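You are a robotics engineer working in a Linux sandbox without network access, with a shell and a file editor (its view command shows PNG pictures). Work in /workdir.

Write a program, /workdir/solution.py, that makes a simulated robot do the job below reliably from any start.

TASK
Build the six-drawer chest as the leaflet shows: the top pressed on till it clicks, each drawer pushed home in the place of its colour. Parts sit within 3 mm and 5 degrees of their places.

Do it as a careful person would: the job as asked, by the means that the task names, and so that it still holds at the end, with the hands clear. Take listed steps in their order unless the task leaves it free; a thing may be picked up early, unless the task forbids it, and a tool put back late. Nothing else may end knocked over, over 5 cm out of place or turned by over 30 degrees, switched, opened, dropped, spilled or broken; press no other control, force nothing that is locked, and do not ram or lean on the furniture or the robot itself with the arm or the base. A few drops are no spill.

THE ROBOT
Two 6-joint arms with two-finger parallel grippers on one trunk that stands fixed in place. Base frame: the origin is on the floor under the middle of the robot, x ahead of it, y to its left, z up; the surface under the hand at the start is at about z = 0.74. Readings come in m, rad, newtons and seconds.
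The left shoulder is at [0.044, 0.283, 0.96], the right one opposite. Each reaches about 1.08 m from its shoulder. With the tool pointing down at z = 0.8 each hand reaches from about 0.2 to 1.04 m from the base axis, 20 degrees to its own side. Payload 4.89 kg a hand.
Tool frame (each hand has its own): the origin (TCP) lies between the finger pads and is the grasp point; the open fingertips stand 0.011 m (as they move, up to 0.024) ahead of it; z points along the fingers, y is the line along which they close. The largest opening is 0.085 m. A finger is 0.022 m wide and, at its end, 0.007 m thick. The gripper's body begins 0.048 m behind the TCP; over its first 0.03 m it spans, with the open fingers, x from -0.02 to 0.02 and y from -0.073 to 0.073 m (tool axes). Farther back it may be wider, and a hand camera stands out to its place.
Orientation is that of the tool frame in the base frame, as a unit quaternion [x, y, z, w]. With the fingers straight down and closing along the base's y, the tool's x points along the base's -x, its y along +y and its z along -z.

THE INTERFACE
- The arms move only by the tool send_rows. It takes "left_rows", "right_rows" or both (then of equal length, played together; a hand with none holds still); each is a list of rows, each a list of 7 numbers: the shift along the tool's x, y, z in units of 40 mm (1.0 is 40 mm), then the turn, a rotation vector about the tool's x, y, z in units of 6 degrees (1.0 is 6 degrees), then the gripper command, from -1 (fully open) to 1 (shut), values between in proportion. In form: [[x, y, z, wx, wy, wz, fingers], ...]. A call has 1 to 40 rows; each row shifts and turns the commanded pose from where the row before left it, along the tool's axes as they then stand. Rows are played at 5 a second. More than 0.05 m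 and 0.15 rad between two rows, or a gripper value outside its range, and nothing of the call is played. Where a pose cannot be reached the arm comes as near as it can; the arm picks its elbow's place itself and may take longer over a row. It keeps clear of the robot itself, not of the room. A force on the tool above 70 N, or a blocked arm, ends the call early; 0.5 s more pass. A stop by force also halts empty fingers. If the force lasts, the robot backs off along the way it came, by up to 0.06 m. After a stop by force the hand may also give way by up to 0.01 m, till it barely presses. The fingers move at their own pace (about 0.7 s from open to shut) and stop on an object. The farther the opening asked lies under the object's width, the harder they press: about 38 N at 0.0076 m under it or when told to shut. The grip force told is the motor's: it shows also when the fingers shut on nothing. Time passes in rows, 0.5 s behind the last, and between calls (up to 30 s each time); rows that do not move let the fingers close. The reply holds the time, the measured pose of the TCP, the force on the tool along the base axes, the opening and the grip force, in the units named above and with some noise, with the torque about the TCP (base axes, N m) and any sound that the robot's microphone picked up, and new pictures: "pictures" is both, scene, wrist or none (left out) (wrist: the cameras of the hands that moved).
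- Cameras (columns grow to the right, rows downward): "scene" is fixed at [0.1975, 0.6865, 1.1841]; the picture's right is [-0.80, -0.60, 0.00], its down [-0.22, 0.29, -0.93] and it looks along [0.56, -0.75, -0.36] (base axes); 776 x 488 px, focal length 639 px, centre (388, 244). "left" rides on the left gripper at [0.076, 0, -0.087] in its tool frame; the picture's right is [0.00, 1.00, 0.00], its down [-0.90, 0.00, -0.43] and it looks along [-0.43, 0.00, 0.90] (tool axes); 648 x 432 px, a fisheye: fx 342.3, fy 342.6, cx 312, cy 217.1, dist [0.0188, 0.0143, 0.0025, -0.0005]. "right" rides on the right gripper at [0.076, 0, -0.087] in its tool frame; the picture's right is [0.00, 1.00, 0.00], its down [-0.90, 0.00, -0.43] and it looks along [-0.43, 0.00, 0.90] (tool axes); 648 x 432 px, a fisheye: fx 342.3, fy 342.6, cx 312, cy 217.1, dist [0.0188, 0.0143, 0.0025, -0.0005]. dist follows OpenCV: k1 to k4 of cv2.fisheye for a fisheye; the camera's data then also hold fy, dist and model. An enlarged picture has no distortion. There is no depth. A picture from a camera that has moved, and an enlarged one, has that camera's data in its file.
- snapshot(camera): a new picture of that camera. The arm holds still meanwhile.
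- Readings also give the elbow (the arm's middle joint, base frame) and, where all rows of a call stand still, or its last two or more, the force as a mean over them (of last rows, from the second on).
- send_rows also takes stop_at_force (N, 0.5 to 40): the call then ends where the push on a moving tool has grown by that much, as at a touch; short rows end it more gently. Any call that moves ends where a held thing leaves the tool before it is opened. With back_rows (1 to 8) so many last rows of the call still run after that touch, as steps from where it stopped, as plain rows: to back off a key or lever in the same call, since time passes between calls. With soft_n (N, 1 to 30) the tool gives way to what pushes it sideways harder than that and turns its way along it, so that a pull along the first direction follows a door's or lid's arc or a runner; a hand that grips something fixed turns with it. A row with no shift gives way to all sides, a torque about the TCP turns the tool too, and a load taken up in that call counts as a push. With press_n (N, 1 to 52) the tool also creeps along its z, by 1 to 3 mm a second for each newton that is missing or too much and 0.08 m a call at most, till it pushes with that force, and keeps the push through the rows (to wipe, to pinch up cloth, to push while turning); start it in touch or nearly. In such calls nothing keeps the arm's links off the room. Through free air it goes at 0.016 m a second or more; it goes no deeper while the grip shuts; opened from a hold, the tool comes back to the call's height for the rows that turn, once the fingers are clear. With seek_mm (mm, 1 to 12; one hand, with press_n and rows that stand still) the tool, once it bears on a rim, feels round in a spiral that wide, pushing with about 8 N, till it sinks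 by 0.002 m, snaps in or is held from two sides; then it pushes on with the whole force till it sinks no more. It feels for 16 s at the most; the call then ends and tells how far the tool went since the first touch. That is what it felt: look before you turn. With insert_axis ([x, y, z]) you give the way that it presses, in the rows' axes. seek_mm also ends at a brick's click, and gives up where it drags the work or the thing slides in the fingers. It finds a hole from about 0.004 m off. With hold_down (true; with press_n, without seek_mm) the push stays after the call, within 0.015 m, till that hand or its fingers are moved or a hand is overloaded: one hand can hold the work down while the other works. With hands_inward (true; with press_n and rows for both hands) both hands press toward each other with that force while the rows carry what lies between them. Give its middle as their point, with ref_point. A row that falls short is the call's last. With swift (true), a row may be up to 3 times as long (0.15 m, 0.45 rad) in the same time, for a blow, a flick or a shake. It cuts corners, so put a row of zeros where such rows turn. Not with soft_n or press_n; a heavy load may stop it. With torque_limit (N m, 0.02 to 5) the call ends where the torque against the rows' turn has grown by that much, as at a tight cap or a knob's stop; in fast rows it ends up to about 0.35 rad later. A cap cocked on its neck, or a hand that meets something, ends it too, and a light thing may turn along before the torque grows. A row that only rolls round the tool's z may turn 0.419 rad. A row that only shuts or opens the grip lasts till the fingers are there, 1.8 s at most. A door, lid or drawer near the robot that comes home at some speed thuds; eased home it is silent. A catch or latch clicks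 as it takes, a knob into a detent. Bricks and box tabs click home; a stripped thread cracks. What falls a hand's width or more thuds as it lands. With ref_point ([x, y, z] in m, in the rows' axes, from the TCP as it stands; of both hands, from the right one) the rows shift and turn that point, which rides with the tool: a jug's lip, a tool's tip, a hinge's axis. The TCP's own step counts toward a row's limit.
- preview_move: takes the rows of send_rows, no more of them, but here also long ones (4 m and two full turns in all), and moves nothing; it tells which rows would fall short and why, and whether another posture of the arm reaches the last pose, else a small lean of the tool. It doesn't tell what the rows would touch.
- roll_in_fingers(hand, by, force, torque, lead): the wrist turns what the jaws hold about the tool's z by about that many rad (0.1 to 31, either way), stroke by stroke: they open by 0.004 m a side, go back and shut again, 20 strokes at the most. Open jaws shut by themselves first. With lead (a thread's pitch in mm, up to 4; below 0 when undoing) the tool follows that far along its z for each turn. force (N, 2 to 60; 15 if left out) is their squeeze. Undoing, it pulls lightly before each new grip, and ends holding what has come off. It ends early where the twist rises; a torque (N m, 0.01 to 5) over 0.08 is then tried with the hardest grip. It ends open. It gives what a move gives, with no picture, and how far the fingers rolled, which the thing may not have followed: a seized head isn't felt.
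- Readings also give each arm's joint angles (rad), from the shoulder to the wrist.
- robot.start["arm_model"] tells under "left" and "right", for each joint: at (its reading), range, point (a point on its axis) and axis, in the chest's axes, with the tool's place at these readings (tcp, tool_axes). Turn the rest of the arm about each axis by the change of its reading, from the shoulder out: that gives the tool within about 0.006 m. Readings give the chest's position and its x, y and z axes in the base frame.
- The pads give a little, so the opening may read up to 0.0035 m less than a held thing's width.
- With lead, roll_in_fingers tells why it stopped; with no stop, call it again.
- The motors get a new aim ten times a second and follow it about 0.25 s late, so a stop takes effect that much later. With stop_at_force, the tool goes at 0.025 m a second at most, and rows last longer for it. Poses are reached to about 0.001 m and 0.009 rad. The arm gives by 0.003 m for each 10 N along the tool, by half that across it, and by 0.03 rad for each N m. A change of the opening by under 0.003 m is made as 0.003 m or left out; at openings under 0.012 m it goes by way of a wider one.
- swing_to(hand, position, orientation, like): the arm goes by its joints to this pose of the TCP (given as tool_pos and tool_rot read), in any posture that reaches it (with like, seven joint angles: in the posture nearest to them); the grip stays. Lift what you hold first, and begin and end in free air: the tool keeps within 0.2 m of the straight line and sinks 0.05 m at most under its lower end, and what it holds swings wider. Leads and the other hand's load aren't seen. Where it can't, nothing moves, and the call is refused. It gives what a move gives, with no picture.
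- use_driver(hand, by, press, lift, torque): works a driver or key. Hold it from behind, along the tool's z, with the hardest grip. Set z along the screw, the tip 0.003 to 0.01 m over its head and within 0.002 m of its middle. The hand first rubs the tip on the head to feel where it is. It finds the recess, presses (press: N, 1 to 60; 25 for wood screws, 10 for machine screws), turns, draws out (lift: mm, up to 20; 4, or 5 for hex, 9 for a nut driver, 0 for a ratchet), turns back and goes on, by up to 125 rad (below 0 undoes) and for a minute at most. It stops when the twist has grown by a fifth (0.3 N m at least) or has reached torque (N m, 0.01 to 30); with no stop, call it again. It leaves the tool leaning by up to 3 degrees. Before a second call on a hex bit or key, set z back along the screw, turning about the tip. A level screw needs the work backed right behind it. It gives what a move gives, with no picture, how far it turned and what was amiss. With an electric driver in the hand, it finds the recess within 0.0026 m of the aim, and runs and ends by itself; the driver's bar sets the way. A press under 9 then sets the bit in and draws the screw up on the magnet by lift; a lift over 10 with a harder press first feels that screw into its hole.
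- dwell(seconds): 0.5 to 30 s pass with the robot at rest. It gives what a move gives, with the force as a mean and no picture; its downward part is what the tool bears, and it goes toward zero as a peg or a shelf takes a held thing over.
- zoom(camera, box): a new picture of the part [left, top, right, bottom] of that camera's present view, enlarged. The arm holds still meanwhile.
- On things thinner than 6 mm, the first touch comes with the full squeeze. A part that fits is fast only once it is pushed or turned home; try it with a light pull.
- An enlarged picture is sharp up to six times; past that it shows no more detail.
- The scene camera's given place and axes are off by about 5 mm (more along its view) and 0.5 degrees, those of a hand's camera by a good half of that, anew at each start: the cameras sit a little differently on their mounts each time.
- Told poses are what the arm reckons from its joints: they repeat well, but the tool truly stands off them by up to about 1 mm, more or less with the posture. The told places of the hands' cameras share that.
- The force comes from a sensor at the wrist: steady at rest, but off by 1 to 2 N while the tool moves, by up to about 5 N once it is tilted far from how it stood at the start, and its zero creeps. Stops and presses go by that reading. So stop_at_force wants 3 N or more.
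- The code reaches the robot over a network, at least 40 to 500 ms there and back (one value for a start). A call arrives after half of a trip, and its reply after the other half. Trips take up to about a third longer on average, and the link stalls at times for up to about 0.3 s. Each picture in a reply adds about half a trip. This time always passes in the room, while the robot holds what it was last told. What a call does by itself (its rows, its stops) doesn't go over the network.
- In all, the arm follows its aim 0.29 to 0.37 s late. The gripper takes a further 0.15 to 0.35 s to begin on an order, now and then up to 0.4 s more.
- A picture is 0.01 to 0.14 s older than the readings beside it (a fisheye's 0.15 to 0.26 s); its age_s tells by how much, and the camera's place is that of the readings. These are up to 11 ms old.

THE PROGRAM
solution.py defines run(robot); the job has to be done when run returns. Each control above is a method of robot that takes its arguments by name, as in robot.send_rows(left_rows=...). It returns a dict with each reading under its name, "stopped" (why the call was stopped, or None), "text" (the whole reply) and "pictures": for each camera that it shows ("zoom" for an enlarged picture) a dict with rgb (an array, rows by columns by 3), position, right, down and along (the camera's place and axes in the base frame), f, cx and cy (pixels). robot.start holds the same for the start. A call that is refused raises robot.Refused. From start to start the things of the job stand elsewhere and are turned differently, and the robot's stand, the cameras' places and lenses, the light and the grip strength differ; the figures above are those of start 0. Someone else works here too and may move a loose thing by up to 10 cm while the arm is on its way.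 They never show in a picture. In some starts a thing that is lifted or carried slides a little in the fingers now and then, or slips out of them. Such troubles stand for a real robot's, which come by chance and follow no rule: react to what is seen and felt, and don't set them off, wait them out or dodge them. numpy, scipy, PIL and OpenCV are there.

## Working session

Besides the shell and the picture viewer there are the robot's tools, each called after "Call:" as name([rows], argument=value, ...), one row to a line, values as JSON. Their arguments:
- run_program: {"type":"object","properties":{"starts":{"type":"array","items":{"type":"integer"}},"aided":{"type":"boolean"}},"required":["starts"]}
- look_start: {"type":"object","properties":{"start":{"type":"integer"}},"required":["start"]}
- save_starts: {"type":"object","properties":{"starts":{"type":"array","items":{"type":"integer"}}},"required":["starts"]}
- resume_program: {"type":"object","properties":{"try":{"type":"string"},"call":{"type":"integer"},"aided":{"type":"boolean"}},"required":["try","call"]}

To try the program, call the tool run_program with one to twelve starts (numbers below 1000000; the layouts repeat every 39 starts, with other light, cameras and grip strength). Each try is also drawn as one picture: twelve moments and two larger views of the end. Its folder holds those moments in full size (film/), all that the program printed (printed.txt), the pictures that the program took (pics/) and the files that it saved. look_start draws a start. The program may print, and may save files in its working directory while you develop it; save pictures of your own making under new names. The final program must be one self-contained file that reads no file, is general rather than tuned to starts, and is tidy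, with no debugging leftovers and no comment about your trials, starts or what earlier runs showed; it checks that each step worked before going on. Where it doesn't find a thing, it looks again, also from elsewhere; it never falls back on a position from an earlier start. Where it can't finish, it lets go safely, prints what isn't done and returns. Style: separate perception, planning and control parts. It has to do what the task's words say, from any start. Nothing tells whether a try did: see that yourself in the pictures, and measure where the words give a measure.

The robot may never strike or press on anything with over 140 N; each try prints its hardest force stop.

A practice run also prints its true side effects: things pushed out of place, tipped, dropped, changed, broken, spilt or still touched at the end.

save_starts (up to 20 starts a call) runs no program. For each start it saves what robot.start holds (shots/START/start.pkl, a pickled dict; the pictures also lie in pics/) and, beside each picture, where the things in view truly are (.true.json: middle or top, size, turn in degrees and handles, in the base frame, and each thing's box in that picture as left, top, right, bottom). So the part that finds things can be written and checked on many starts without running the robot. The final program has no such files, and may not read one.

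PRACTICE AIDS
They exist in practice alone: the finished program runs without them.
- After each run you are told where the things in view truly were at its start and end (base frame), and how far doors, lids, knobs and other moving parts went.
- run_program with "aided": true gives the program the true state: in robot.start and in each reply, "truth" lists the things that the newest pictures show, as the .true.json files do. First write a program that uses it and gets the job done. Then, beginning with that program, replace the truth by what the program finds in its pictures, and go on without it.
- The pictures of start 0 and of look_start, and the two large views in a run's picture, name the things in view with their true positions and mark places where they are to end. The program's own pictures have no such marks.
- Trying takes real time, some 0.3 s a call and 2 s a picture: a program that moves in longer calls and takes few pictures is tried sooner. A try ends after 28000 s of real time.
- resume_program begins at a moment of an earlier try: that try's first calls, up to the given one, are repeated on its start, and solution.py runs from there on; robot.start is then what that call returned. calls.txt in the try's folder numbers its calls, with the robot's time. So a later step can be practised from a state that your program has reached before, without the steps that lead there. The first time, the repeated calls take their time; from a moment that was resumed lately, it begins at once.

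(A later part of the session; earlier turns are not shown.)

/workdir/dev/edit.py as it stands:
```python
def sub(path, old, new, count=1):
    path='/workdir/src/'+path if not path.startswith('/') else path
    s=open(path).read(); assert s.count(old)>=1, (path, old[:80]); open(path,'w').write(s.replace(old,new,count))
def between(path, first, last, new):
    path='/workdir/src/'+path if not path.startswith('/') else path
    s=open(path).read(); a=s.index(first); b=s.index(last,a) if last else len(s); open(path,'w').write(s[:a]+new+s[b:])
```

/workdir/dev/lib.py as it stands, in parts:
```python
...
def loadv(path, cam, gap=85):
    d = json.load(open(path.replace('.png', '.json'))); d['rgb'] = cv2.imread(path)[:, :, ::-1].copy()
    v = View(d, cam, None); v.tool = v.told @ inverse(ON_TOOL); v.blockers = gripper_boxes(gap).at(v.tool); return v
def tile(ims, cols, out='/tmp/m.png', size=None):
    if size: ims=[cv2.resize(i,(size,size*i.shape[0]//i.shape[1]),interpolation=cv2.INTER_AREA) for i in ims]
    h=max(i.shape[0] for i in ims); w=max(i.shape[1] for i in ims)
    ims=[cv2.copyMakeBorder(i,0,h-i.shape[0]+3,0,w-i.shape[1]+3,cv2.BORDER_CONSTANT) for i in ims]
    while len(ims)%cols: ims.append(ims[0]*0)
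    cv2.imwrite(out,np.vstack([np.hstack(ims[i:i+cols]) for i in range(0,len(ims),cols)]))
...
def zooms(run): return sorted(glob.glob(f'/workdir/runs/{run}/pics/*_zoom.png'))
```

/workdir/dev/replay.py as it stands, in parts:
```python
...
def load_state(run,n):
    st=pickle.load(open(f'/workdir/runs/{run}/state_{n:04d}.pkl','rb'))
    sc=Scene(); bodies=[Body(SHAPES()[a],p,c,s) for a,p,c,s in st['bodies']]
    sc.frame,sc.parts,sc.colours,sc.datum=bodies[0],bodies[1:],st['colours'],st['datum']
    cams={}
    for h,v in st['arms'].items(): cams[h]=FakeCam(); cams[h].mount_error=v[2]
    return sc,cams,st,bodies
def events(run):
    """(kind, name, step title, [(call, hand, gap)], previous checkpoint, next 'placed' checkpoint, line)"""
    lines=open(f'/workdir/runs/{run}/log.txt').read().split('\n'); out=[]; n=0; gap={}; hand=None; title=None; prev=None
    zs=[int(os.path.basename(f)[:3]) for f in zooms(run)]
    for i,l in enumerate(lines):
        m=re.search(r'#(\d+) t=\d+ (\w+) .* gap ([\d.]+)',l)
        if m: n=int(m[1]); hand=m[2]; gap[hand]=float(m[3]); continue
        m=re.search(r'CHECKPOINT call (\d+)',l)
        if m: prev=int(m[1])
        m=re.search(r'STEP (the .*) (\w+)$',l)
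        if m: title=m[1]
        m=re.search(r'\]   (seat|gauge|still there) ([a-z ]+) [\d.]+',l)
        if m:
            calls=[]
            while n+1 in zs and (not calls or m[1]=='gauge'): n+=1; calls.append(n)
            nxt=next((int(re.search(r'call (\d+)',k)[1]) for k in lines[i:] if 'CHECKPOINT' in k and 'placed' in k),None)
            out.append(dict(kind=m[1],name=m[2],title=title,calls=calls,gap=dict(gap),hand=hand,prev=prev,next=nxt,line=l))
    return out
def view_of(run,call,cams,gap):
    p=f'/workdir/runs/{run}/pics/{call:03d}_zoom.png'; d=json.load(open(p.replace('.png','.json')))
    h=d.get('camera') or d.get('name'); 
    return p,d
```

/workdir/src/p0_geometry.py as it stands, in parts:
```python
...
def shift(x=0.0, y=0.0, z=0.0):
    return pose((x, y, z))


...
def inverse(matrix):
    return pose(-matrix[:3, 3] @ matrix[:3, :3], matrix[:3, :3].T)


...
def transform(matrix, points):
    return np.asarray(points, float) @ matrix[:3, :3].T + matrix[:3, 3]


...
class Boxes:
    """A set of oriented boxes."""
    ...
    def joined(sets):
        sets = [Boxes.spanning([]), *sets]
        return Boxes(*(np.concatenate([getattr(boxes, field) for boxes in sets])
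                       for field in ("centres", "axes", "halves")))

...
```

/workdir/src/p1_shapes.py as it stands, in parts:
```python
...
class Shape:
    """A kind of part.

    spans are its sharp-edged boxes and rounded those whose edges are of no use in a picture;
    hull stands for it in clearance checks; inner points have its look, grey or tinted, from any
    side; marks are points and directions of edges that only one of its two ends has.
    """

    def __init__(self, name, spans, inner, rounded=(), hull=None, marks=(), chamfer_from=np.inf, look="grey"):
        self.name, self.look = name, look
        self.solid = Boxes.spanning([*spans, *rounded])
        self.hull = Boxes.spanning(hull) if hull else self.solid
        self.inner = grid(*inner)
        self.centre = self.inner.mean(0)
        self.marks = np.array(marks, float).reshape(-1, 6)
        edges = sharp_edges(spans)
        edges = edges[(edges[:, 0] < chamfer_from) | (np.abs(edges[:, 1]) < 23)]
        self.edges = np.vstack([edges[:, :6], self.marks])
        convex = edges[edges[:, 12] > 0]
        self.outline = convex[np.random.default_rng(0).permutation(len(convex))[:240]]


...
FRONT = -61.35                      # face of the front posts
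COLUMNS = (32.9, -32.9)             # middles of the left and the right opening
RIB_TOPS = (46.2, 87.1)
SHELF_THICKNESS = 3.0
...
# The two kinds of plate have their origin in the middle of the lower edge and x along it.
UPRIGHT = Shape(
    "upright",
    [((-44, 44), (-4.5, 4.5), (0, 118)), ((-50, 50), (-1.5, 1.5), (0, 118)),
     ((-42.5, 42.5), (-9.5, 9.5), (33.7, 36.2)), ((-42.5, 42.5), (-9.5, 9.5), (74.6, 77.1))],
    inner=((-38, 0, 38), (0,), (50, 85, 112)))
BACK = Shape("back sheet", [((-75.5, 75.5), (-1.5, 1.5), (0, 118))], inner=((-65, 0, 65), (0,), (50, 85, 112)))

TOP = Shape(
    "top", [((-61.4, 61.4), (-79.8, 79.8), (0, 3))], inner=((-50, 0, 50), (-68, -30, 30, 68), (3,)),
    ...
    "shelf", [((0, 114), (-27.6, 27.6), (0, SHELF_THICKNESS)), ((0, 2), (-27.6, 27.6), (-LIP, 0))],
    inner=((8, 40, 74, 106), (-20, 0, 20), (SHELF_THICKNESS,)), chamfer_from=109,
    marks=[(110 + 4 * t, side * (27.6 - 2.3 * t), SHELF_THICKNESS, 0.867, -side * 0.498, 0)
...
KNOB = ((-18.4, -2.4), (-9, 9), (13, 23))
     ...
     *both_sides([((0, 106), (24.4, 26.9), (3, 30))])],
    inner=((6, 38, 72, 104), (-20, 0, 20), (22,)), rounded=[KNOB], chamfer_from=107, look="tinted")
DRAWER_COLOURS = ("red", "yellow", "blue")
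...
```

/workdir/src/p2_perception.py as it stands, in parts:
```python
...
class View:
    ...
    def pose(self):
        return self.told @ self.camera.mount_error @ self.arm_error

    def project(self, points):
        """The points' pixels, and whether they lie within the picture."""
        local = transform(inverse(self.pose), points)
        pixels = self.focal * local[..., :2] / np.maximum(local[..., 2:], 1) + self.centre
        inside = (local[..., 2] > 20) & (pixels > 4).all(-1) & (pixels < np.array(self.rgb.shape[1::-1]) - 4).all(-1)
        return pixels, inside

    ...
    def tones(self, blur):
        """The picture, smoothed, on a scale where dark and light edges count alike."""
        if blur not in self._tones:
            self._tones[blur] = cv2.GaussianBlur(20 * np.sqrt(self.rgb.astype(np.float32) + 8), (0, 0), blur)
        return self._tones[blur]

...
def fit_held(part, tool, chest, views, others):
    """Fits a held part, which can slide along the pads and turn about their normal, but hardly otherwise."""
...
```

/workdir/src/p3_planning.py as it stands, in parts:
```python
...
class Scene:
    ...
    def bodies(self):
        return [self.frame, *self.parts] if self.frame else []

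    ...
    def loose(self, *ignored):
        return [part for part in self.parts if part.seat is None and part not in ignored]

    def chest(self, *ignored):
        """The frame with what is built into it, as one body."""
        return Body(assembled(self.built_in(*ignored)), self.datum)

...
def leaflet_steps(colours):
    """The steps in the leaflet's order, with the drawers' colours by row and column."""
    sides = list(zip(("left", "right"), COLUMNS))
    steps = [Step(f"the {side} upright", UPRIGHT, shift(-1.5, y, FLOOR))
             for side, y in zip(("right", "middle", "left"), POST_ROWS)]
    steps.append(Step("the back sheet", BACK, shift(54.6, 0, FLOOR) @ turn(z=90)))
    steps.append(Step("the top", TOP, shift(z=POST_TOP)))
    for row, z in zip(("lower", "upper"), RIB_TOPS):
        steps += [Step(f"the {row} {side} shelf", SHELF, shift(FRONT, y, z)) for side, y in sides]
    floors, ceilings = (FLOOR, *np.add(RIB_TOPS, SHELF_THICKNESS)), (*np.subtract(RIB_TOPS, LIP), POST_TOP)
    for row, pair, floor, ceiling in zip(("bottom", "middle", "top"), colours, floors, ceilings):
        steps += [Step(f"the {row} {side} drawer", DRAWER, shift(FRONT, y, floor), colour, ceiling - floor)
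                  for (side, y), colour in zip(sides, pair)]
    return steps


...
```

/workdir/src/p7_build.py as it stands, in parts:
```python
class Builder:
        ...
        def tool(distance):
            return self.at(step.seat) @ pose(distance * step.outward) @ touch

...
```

```bash
cd /workdir; python3 - <<'EOF'
exec(open('/workdir/dev/edit.py').read())
sub('/workdir/dev/replay.py',"zs=[int(os.path.basename(f)[:3]) for f in zooms(run)]","zs=zoom_map(run)")
sub('/workdir/dev/replay.py',"def events(run):","""def zoom_map(run):
    calls=[int(l.split()[0]) for l in open(f'/workdir/runs/{run}/calls.txt') if l.strip().endswith('zoom')]
    files=sorted(zooms(run),key=lambda f:int(os.path.basename(f).split('_')[0]))
    return dict(zip(calls[-len(files):],files))
def events(run):""")
between('/workdir/dev/replay.py','def view_of',None,'''def views_of(run,e,cams,holder=None):
    zs=zoom_map(run); first=holder or e['hand']; hands=[first,'left' if first=='right' else 'right']
    vs=[loadv(zs[c],cams[h],e['gap'].get(h,85)) for c,h in zip(e['calls'],hands)]
    B=Boxes.joined(v.blockers for v in vs)
    for v in vs: v.blockers=B
    return vs
def held_by(st): return next(h for h,v in st['arms'].items() if v[3] is not None)
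''')
EOF
cat > /tmp/u.py <<'EOF'
exec(open('/workdir/dev/replay.py').read())
def debug_print(*a): pass
ims=[]
for run in ('014_start0','014_start3'):
    ev=[e for e in events(run) if e['kind']=='gauge' and e['name']=='upright' and len(e['calls'])==2]
    e=ev[1]; sc,cams,st,bodies=load_state(run,e['prev']); h=held_by(st); part=bodies[st['arms'][h][3]]
    vs=views_of(run,e,cams,h); part.pose=vs[0].tool@st['arms'][h][4]; chest=sc.chest()
    print(fit_held(part,vs[0].tool,chest,vs,sc.loose(part)))
    # rectify on the plate's face planes
    v=vs[1]; side=np.sign(transform(inverse(part.pose),v.pose[:3,3])[1])
    for y in (4.5,9.5):
        X,Z=np.meshgrid(np.arange(-56,-20,.1),np.arange(124,-6,-.1)); P=np.stack([X,X*0+side*y,Z],-1)
        px=v.project(transform(part.pose,P.reshape(-1,3)))[0].reshape(*X.shape,2).astype(np.float32)-.5
        im=cv2.remap(((v.rgb[:,:,::-1]/255.)**.7*255).astype(np.uint8),px[...,0],px[...,1],cv2.INTER_CUBIC)
        for z in range(0,121,2):
            cv2.line(im,(0,int((124-z)*10)),(25 if z%10==0 else 10,int((124-z)*10)),(0,0,255))
            if z%10==0: cv2.putText(im,str(z),(28,int((124-z)*10)+5),0,.5,(0,0,255))
        for x in (-50,-44,-42.5): cv2.line(im,(int((x+56)*10),0),(int((x+56)*10),20),(255,0,0))
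        ims.append(im)
tile(ims,4)
EOF
python3 /tmp/u.py
```

```text
0.8608981380065718
0.8801742919389978
```

View /tmp/m.png

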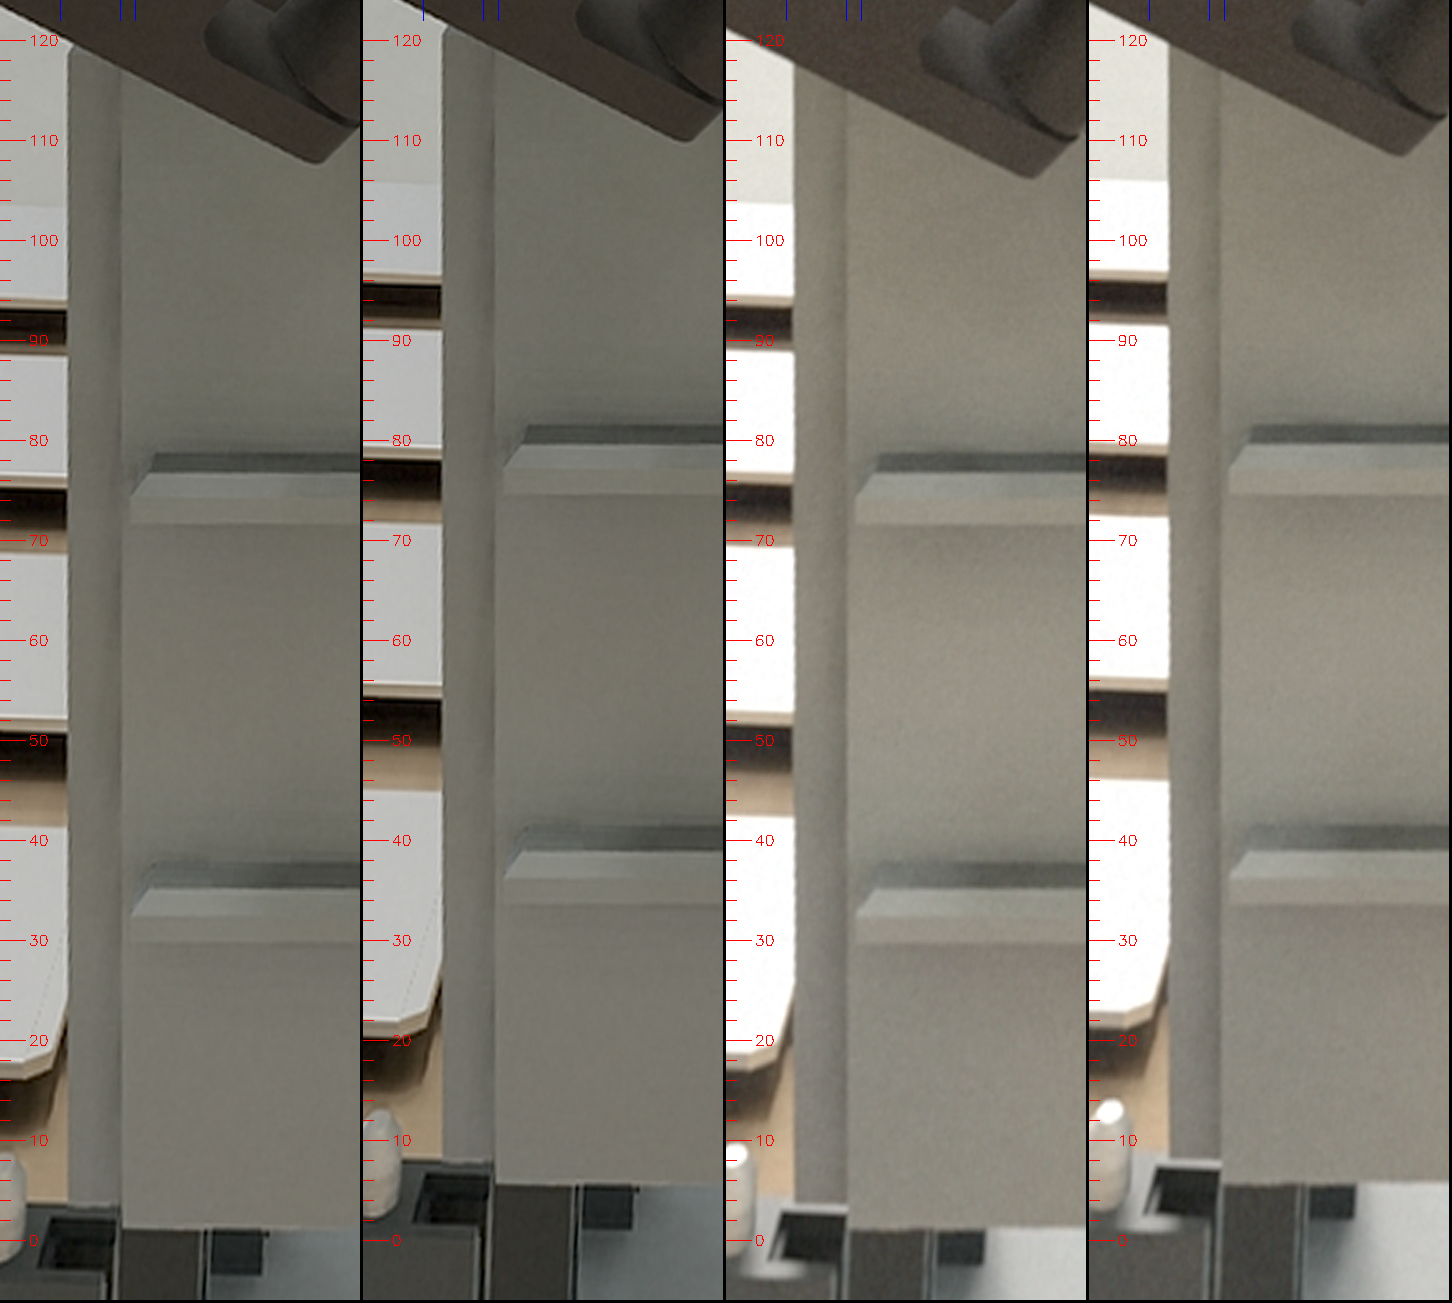

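```bash
cd /workdir; python3 - <<'EOF'
exec(open('/workdir/dev/edit.py').read())
sub('p1_shapes.py','''    spans are its sharp-edged boxes and rounded those whose edges are of no use in a picture;
    hull stands for it in clearance checks; inner points have its look, grey or tinted, from any
    side; marks are points and directions of edges that only one of its two ends has.
''','''    spans are its sharp-edged boxes and rounded those whose edges are of no use in a picture;
    chamfered tells which points of the edges a chamfer takes away; hull stands for it in clearance
    checks; inner points have its look, grey or tinted, from any side; marks are points and
    directions of edges that only one of its two ends has.
''')
sub('p1_shapes.py','chamfer_from=np.inf, look','chamfered=None, look')
sub('p1_shapes.py','''        edges = edges[(edges[:, 0] < chamfer_from) | (np.abs(edges[:, 1]) < 23)]
''','''        if chamfered:
            edges = edges[~chamfered(edges[:, 0], np.abs(edges[:, 1]), edges[:, 2])]
''')
sub('p1_shapes.py','chamfer_from=109,','chamfered=lambda x, y, z: (x > 109) & (y > 23),')
sub('p1_shapes.py','rounded=[KNOB], chamfer_from=107, look="tinted")','rounded=[KNOB], look="tinted",\n    chamfered=lambda x, y, z: (x > 107) & (y > 23))')
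sub('p1_shapes.py','RIB_TOPS = (46.2, 87.1)','RIB_TOPS = (48.0, 89.0)')
between('p1_shapes.py','UPRIGHT = Shape(','BACK = Shape','''UPRIGHT = Shape(
    "upright",
    [((-44, 44), (-4.5, 4.5), (1.3, 118)), ((-50, 50), (-1.5, 1.5), (1.3, 118)),
     *(((-42.5, 42.5), (-9.5, 9.5), (z - 4.3, z - 1.8)) for z in (38, 79)),
     *(((-41, 41), (-8.1, 8.1), (z - 1.8, z)) for z in (38, 79))],
    inner=((-38, 0, 38), (0,), (50, 85, 112)), rounded=[((-48, 48), (-0.5, 0.5), (0, 1.3))],
    chamfered=lambda x, y, z: (y < 9) & (y > 4.4) & np.isclose(z % 41, 36.2))
''')
sub('p3_planning.py','SHELF, shift(FRONT, y, z))','SHELF, shift(FRONT + 1, y, z))')
EOF
cat > /tmp/n.py <<'EOF'
exec(open('/workdir/dev/replay.py').read())
def debug_print(*a): pass
for run in ('014_start0','014_start3','014_start2','014_start4','014_start5','014_start1'):
    ev=[e for e in events(run) if e['kind']=='seat']; sc,cams,st,bodies=load_state(run,ev[0]['prev'])
    for e in ev[-1:]+ev[:1]:
        v=views_of(run,e,cams)[0]; t=v.tones(1); g=np.linalg.norm(t[:,2:]-t[:,:-2],axis=2)/2; lum=v.rgb.mean(2)[:,1:-1]
        print(run,[ (lo,np.percentile(g[(lum>=lo)&(lum<hi)],[25,50]).round(2).tolist()) for lo,hi in((0,30),(30,70),(70,130),(130,255)) if ((lum>=lo)&(lum<hi)).sum()>500])
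EOF
python3 /tmp/n.py
```

```text
014_start0 [(0, [0.65, 1.45]), (30, [0.33, 0.54]), (70, [0.27, 0.45]), (130, [0.18, 0.31])]
014_start0 [(0, [0.98, 1.95]), (30, [0.6, 1.06]), (70, [0.44, 0.77]), (130, [0.28, 0.47])]
014_start3 [(0, [0.73, 1.17]), (30, [0.55, 0.9]), (70, [0.42, 0.68]), (130, [0.31, 0.49])]
014_start3 [(0, [0.67, 1.53]), (30, [0.36, 0.63]), (70, [0.29, 0.55]), (130, [0.17, 0.29])]
014_start2 [(0, [0.74, 1.6]), (30, [0.36, 0.6]), (70, [0.3, 0.49]), (130, [0.2, 0.33])]
014_start2 [(0, [0.34, 0.57]), (30, [0.32, 0.6]), (70, [0.19, 0.34]), (130, [0.14, 0.23])]
014_start4 [(0, [0.97, 1.61]), (30, [0.65, 1.08]), (70, [0.55, 0.93]), (130, [0.42, 0.71])]
014_start4 [(0, [0.62, 1.61]), (30, [0.32, 0.57]), (70, [0.27, 0.52]), (130, [0.14, 0.24])]
014_start5 [(0, [0.82, 1.61]), (30, [0.43, 0.75]), (70, [0.29, 0.51]), (130, [0.23, 0.36])]
014_start5 [(0, [0.69, 1.3]), (30, [0.47, 0.83]), (70, [0.31, 0.54]), (130, [0.21, 0.35])]
014_start1 [(0, [0.82, 1.58]), (30, [0.43, 0.76]), (70, [0.32, 0.6]), (130, [0.22, 0.35])]
014_start1 [(0, [0.64, 1.58]), (30, [0.31, 0.56]), (70, [0.24, 0.44]), (130, [0.15, 0.25])]
```

```bash
cd /workdir; ls; wc -l src/*.py dev/*.py; cat dev/build.py; cat dev/edit.py; cat dev/lg.sh
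```

```text
dev
pics
runs
shots
solution.py
src
start0
    60 src/dbg.py
   141 src/p0_geometry.py
   185 src/p1_shapes.py
   440 src/p2_perception.py
   315 src/p3_planning.py
   134 src/p4_control.py
   191 src/p5_job.py
   153 src/p6_handle.py
   251 src/p7_build.py
    56 dev/base.py
    15 dev/build.py
    17 dev/e1.py
    32 dev/e2.py
    26 dev/e3.py
    17 dev/e4.py
     9 dev/e5.py
     6 dev/edit.py
    33 dev/fake.py
    23 dev/g_frame.py
    49 dev/g_parts.py
    39 dev/g_parts2.py
   105 dev/geofit.py
    10 dev/kin.py
    20 dev/lib.py
    12 dev/mont.py
    39 dev/replay.py
    40 dev/t_plan.py
    22 dev/t_search.py
    31 dev/tools.py
     8 dev/x_room.py
  2479 total
"""build.py [final] [state=PATH] [extra=FILE]: assembles solution.py from src/"""
import sys, glob, base64, re
args = dict(a.split('=') if '=' in a else (a, 1) for a in sys.argv[1:])
text = '\n\n'.join(open(f).read().rstrip('\n') + '\n' for f in sorted(glob.glob('/workdir/src/p[0-9]_*.py')))
if 'final' in args:
    text = ''.join(l for l in text.splitlines(True) if not l.rstrip().endswith('# DBG'))
else:
    text += '\n\n' + open('/workdir/src/dbg.py').read()
    if 'state' in args:
        text += '\nSTATE = _pickle.loads(_b64.b64decode(%r))\n' % base64.b64encode(open(args['state'], 'rb').read())
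    if 'v' in args: text += '\nVERBOSE[0] = True\n'
    if 'stop' in args: text += '\nSTOP_AT_TROUBLE = True\n'
    if 'extra' in args: text += '\n' + open(args['extra']).read()
compile(text, 'solution.py', 'exec')
open('/workdir/solution.py', 'w').write(text); print(len(text.splitlines()), 'lines')
def sub(path, old, new, count=1):
    path='/workdir/src/'+path if not path.startswith('/') else path
    s=open(path).read(); assert s.count(old)>=1, (path, old[:80]); open(path,'w').write(s.replace(old,new,count))
def between(path, first, last, new):
    path='/workdir/src/'+path if not path.startswith('/') else path
    s=open(path).read(); a=s.index(first); b=s.index(last,a) if last else len(s); open(path,'w').write(s[:a]+new+s[b:])
# lg.sh RUN [from-pattern]: the log without the calls
grep -v "^\[ *[0-9]*\]     #\|CHECKPOINT\|eases\|candidate\|part in frame\|leaflet cluster\|settled\|marks\|^\[ *[0-9]*\] found\|fits \[[0-9.]*\]" /workdir/runs/$1/log.txt | sed 's/ frame (.*//; s/^\[ *[0-9]*\] //' | cut -c1-150
```

```bash
cd /workdir; cat src/p0_geometry.py src/p1_shapes.py
```

```text
"""Builds the six-drawer chest from its kit, in the order of the leaflet.

Lengths are in millimetres, angles in degrees, forces in newtons. A pose is a 4x4 matrix in the
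robot's base frame unless it is said to be relative to something else.

The parts of the program: geometry, the kit's and the gripper's shapes, perception, planning,
control, and the job itself.
"""
import copy
import itertools
from dataclasses import dataclass

import cv2
import numpy as np
from scipy.spatial.transform import Rotation


class Trouble(Exception):
    """A step did not work; the message says what was seen or felt."""


class Lost(Trouble):
    """The part is no longer in the fingers."""


# ======================================================================================
# Geometry
# ======================================================================================

def pose(position=(0, 0, 0), rotation=np.eye(3)):
    matrix = np.eye(4)
    matrix[:3, :3], matrix[:3, 3] = rotation, position
    return matrix


def shift(x=0.0, y=0.0, z=0.0):
    return pose((x, y, z))


def turn(x=0.0, y=0.0, z=0.0):
    return pose(rotation=Rotation.from_rotvec([x, y, z], degrees=True).as_matrix())


def inverse(matrix):
    return pose(-matrix[:3, 3] @ matrix[:3, :3], matrix[:3, :3].T)


def about(pivot, motion):
    """The motion, done about a pivot instead of the origin."""
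    return pose(pivot) @ motion @ pose(-np.asarray(pivot, float))


def transform(matrix, points):
    return np.asarray(points, float) @ matrix[:3, :3].T + matrix[:3, 3]


def offset(start, end):
    """The shift and the rotation vector from one pose to another, in the axes of the first."""
    step = inverse(start) @ end
    return step[:3, 3], Rotation.from_matrix(step[:3, :3]).as_rotvec(degrees=True)


def heading(matrix):
    return np.degrees(np.arctan2(matrix[1, 0], matrix[0, 0]))


def wrap(angle):
    return (angle + 180) % 360 - 180


def spread(half_width, step):
    """Evenly spaced values about zero."""
    count = int(round(half_width / step))
    return np.arange(-count, count + 1) * float(step)


def grid(*values):
    """All combinations of the values, one to a row."""
    return np.array(list(itertools.product(*values)), float)


def tool_pose(point, yaw, pitch):
    """Fingers down at the point, leaning by pitch toward the direction yaw and closing across it."""
    return pose(point) @ turn(z=yaw) @ turn(y=180 - pitch)


class Boxes:
    """A set of oriented boxes."""

    def __init__(self, centres, axes, halves):
        self.centres, self.axes, self.halves = centres, axes, halves

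    @staticmethod
    def spanning(spans):
        """Boxes given by their x, y and z ranges."""
        spans = np.array(spans, float).reshape(-1, 3, 2)
        return Boxes(spans.mean(2), np.tile(np.eye(3), (len(spans), 1, 1)), np.ptp(spans, axis=2) / 2)

    @staticmethod
    def joined(sets):
        sets = [Boxes.spanning([]), *sets]
        return Boxes(*(np.concatenate([getattr(boxes, field) for boxes in sets])
                       for field in ("centres", "axes", "halves")))

    def at(self, matrix):
        return Boxes(transform(matrix, self.centres), matrix[:3, :3] @ self.axes, self.halves)

    def corners(self):
        signs = grid((-1, 1), (-1, 1), (-1, 1))
        reach = np.einsum("nij,nkj->nki", self.axes, self.halves[:, None] * signs)
        return (self.centres[:, None] + reach).reshape(-1, 3)

    def hide(self, points, eye):
        """Which of the points the boxes hide from the eye."""
        hidden = np.zeros(len(points), bool)
        rays = points - eye
        for centre, axes, half in zip(self.centres, self.axes, self.halves - 0.04):
            origin = (eye - centre) @ axes
            pace = 1 / (axes.T @ rays.T + 1e-9)
            first, second = (-half - origin)[:, None] * pace, (half - origin)[:, None] * pace
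            enter, leave = np.minimum(first, second).max(0), np.maximum(first, second).min(0)
            hidden |= (enter < leave) & (enter > 0) & (enter < 1)
        return hidden

    def clearance(self, other, enough=60.0):
        """A lower bound on the distance to other boxes, by separating axes; negative on overlap."""
        between = other.centres[None] - self.centres[:, None]
        along = np.abs(np.einsum("mij,nmi->nmj", other.axes, between)) - other.halves
        near = along.max(2, initial=-np.inf) - np.linalg.norm(self.halves, axis=1)[:, None] < enough
        mine, theirs = np.nonzero(near)
        if not len(mine):
            return enough
        own, foreign = self.axes[mine].swapaxes(1, 2), other.axes[theirs].swapaxes(1, 2)
        crossed = np.cross(own[:, :, None], foreign[:, None]).reshape(-1, 9, 3)
        axes = np.concatenate([own, foreign, crossed], 1)
        length = np.linalg.norm(axes, axis=2)
        gaps = (np.abs(axes @ between[mine, theirs][..., None])
                - np.abs(axes @ self.axes[mine]) @ self.halves[mine][..., None]
                - np.abs(axes @ other.axes[theirs]) @ other.halves[theirs][..., None])[..., 0]
        gaps = np.where(length > 1e-3, gaps / np.maximum(length, 1e-3), -np.inf)
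        return min(gaps.max(1).min(), enough)
# ======================================================================================
# Shapes of the kit's parts and of the gripper
# ======================================================================================

def sharp_edges(spans, step=2.0):
    """Points along the edges of a union of boxes.

    Each row holds a point, the edge's direction, the normals of the two faces that meet there,
    and 1 where the edge is convex.
    """
    spans = np.sort(np.array(spans, float), axis=2)
    low, high = spans[..., 0], spans[..., 1]
    unit = np.eye(3)
    rows = []
    for span, axis, ends in itertools.product(spans, range(3), itertools.product((0, 1), repeat=2)):
        across = [(axis + 1) % 3, (axis + 2) % 3]
        count = int(np.ptp(span[axis]) / step)
        points = np.zeros((count, 3))
        points[:, axis] = span[axis, 0] + (np.arange(count) + 0.5) / max(count, 1) * np.ptp(span[axis])
        points[:, across] = span[across, ends]
        sides = np.array([(a * unit[across[0]], b * unit[across[1]]) for a in (-1, 1) for b in (-1, 1)])
        probes = (points[:, None] + 0.03 * sides.sum(1))[:, :, None]
        filled = ((probes > low) & (probes < high)).all(3).any(2)
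        for point, quarters in zip(points, filled):
            if quarters.sum() == 1:
                rows.append([*point, *unit[axis], *-sides[quarters.argmax()].ravel(), 1])
            elif quarters.sum() == 3:
                rows.append([*point, *unit[axis], *sides[quarters.argmin()].ravel(), 0])
    return np.unique(np.round(rows, 3), axis=0)


def both_sides(spans):
    """The boxes and their mirror images across y = 0."""
    return [(x, (side * y[0], side * y[1]), z) for x, y, z in spans for side in (-1, 1)]


class Shape:
    """A kind of part.

    spans are its sharp-edged boxes and rounded those whose edges are of no use in a picture;
    chamfered tells which points of the edges a chamfer takes away; hull stands for it in clearance
    checks; inner points have its look, grey or tinted, from any side; marks are points and
    directions of edges that only one of its two ends has.
    """

    def __init__(self, name, spans, inner, rounded=(), hull=None, marks=(), chamfered=None, look="grey"):
        self.name, self.look = name, look
        self.solid = Boxes.spanning([*spans, *rounded])
        self.hull = Boxes.spanning(hull) if hull else self.solid
        self.inner = grid(*inner)
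        self.centre = self.inner.mean(0)
        self.marks = np.array(marks, float).reshape(-1, 6)
        edges = sharp_edges(spans)
        if chamfered:
            edges = edges[~chamfered(edges[:, 0], np.abs(edges[:, 1]), edges[:, 2])]
        self.edges = np.vstack([edges[:, :6], self.marks])
        convex = edges[edges[:, 12] > 0]
        self.outline = convex[np.random.default_rng(0).permutation(len(convex))[:240]]


FLOOR = 10.0                        # top of the frame's base
POST_TOP = 130.0
POST_ROWS = (-65.8, 0.0, 65.8)
FRONT = -61.35                      # face of the front posts
COLUMNS = (32.9, -32.9)             # middles of the left and the right opening
RIB_TOPS = (48.0, 89.0)
SHELF_THICKNESS = 3.0
LIP = 5.0                           # hangs down from a shelf's front edge
RISER_HEIGHT = 12.0                 # shelves lie this high above the kit's board
RACK_HEIGHT = 20.0


def frame_shape():
    """The frame; its origin is under the middle of its base, and x points to its back."""
    posts, mouth = (FLOOR, POST_TOP), (FLOOR, POST_TOP - 2)
    base = ((-61.3, 61.3), (-79.8, 79.8), (0, FLOOR))
    spans, hull = [base], [base]
    for y, (outer, wide, narrow, inner) in itertools.product(
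            POST_ROWS, ((FRONT, -52.7, -51.9, -45.85), (52.35, 49.7, 48.85, 42.85))):
        hull.append(((outer, inner), (y - 4.5, y + 4.5), posts))
        spans += [((outer, wide), (y - 4.5, y + 4.5), posts), ((wide, narrow), (y - 2.92, y + 2.92), mouth)]
        for side in (-1, 1):
            spans += [((wide, inner), (y + side * 2.92, y + side * 4.5), posts),
                      ((narrow, inner), (y + side * 2.07, y + side * 2.92), mouth)]
    spans += both_sides([((48.35, 61.35), (75.75, 79.8), posts), ((48.35, 52.55), (70.3, 75.75), posts),
                         ((56.65, 61.35), (70.3, 75.75), posts)])
    pins_and_blocks = both_sides([((-59.8, -54.8), (63.3, 68.3), (POST_TOP, POST_TOP + 8)),
                                  ((-71, -62), (68, 89), (0, 8)), ((-62, -50), (80.3, 89), (0, 8)),
                                  ((62, 71), (68, 89), (0, 8)), ((50, 62), (80.3, 89), (0, 8))])
    hull += both_sides([((48.35, 61.35), (70.3, 79.8), posts)]) + pins_and_blocks
    return Shape("frame", spans, ((-45, 0, 45), (-55, -25, 25, 55), (FLOOR,)), pins_and_blocks, hull)


FRAME = frame_shape()

# The two kinds of plate have their origin in the middle of the lower edge and x along it.
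UPRIGHT = Shape(
    "upright",
    [((-44, 44), (-4.5, 4.5), (1.3, 118)), ((-50, 50), (-1.5, 1.5), (1.3, 118)),
     *(((-42.5, 42.5), (-9.5, 9.5), (z - 4.3, z - 1.8)) for z in (38, 79)),
     *(((-41, 41), (-8.1, 8.1), (z - 1.8, z)) for z in (38, 79))],
    inner=((-38, 0, 38), (0,), (50, 85, 112)), rounded=[((-48, 48), (-0.5, 0.5), (0, 1.3))],
    chamfered=lambda x, y, z: (y < 9) & (y > 4.4) & np.isclose(z % 41, 36.2))
BACK = Shape("back sheet", [((-75.5, 75.5), (-1.5, 1.5), (0, 118))], inner=((-65, 0, 65), (0,), (50, 85, 112)))

TOP = Shape(
    "top", [((-61.4, 61.4), (-79.8, 79.8), (0, 3))], inner=((-50, 0, 50), (-68, -30, 30, 68), (3,)),
    rounded=[((-8.4, 5.6), (-40, 40), (26, 36)), *both_sides([((-6.4, 3.6), (27, 37), (3, 26))])],
    marks=[(-57.3 + 3 * np.cos(a), y + 3 * np.sin(a), 3, -np.sin(a), np.cos(a), 0)
           for y in (-65.8, 65.8) for a in np.radians(np.arange(0, 360, 30))])

# Shelves and drawers have their origin at the lower front edge of what slides in, and x to the back.
SHELF = Shape(
    "shelf", [((0, 114), (-27.6, 27.6), (0, SHELF_THICKNESS)), ((0, 2), (-27.6, 27.6), (-LIP, 0))],
    inner=((8, 40, 74, 106), (-20, 0, 20), (SHELF_THICKNESS,)), chamfered=lambda x, y, z: (x > 109) & (y > 23),
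    marks=[(110 + 4 * t, side * (27.6 - 2.3 * t), SHELF_THICKNESS, 0.867, -side * 0.498, 0)
           for side in (-1, 1) for t in (0.35, 0.5, 0.65)])
KNOB = ((-18.4, -2.4), (-9, 9), (13, 23))
DRAWER_FRONT = ((-2.4, 0), (-29.75, 29.75), (0, 36))
DRAWER = Shape(
    "drawer",
    [((0, 112), (-26.9, 26.9), (0, 3)), ((106, 112), (-26.9, 26.9), (3, 30)), DRAWER_FRONT,
     *both_sides([((0, 106), (24.4, 26.9), (3, 30))])],
    inner=((6, 38, 72, 104), (-20, 0, 20), (22,)), rounded=[KNOB], look="tinted",
    chamfered=lambda x, y, z: (x > 107) & (y > 23))
DRAWER_COLOURS = ("red", "yellow", "blue")

# The racks and risers, relative to the parts that come on them.
STANDS = {UPRIGHT: [((-50, 50), (-20, 20), (0, RACK_HEIGHT))], BACK: [((-60, 60), (-20, 20), (0, RACK_HEIGHT))],
          SHELF: [((0, 114), (-28, 28), (-RISER_HEIGHT, 0))]}


@dataclass(eq=False)
class Body:
    """One part, where it was last seen."""
    shape: Shape
    pose: np.ndarray
    colour: str = "grey"
    seat: np.ndarray = None         # its place relative to the frame, once it is built in

    @property
    def name(self):
        return self.shape.name if self.colour == "grey" else f"{self.colour} {self.shape.name}"

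    @property
    def centre(self):
        return transform(self.pose, self.shape.centre)

    @property
    def hull(self):
        return self.shape.hull.at(self.pose)


def assembled(parts):
    """The shape of the frame with parts built in; of theirs, it has the edges that have no play."""
    shape = copy.copy(FRAME)
    shape.solid = Boxes.joined([FRAME.solid, *(part.shape.solid.at(part.seat) for part in parts)])
    for part in parts:
        if part.shape in (TOP, SHELF):
            edges = part.shape.edges[part.shape.edges[:, 4] > 0.999]
            shape.edges = np.vstack([shape.edges, edges + (*part.seat[:3, 3], 0, 0, 0)])
    return shape


FULL_OPENING = 85.2


def fingertip(opening):
    """How far the fingertips stand ahead of the TCP; they swing on links of 57 mm."""
    return 57 * np.sqrt(1 - (opening / 114 - 0.096) ** 2) - 32.2


def gripper_boxes(opening):
    """The gripper with its camera and the wrist behind it, in the tool frame."""
    inner, tip = opening / 2, fingertip(opening)
    width = np.interp(opening, (0, 21, 59, 85), (63, 66, 70, 76))
    fingers = both_sides([((-11, 11), (inner, inner + 7.5), (tip - 6, tip)),
                          ((-11, 11), (inner, inner + 13.5), (tip - 38, tip - 6)),
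                          ((-15, 15), (inner, inner + 22), (tip - 45, tip - 38)),
                          ((-20, 20), (inner, inner + 34), (-48, tip - 45))])
    return Boxes.spanning(fingers + [
        ((-20, 20), (-width, width), (-78, -48)), ((-32, 32), (-width, width), (-103, -78)),
        ((-40, 40), (-40, 40), (-182, -103)), ((-60, 60), (-60, 60), (-302, -182)),
        ((-58, -33), (-19, 19), (-122, -82)),
        ((63, 102), (-16, 16), (-118, -81)), ((30, 63), (-16, 16), (-118, -97))])
```

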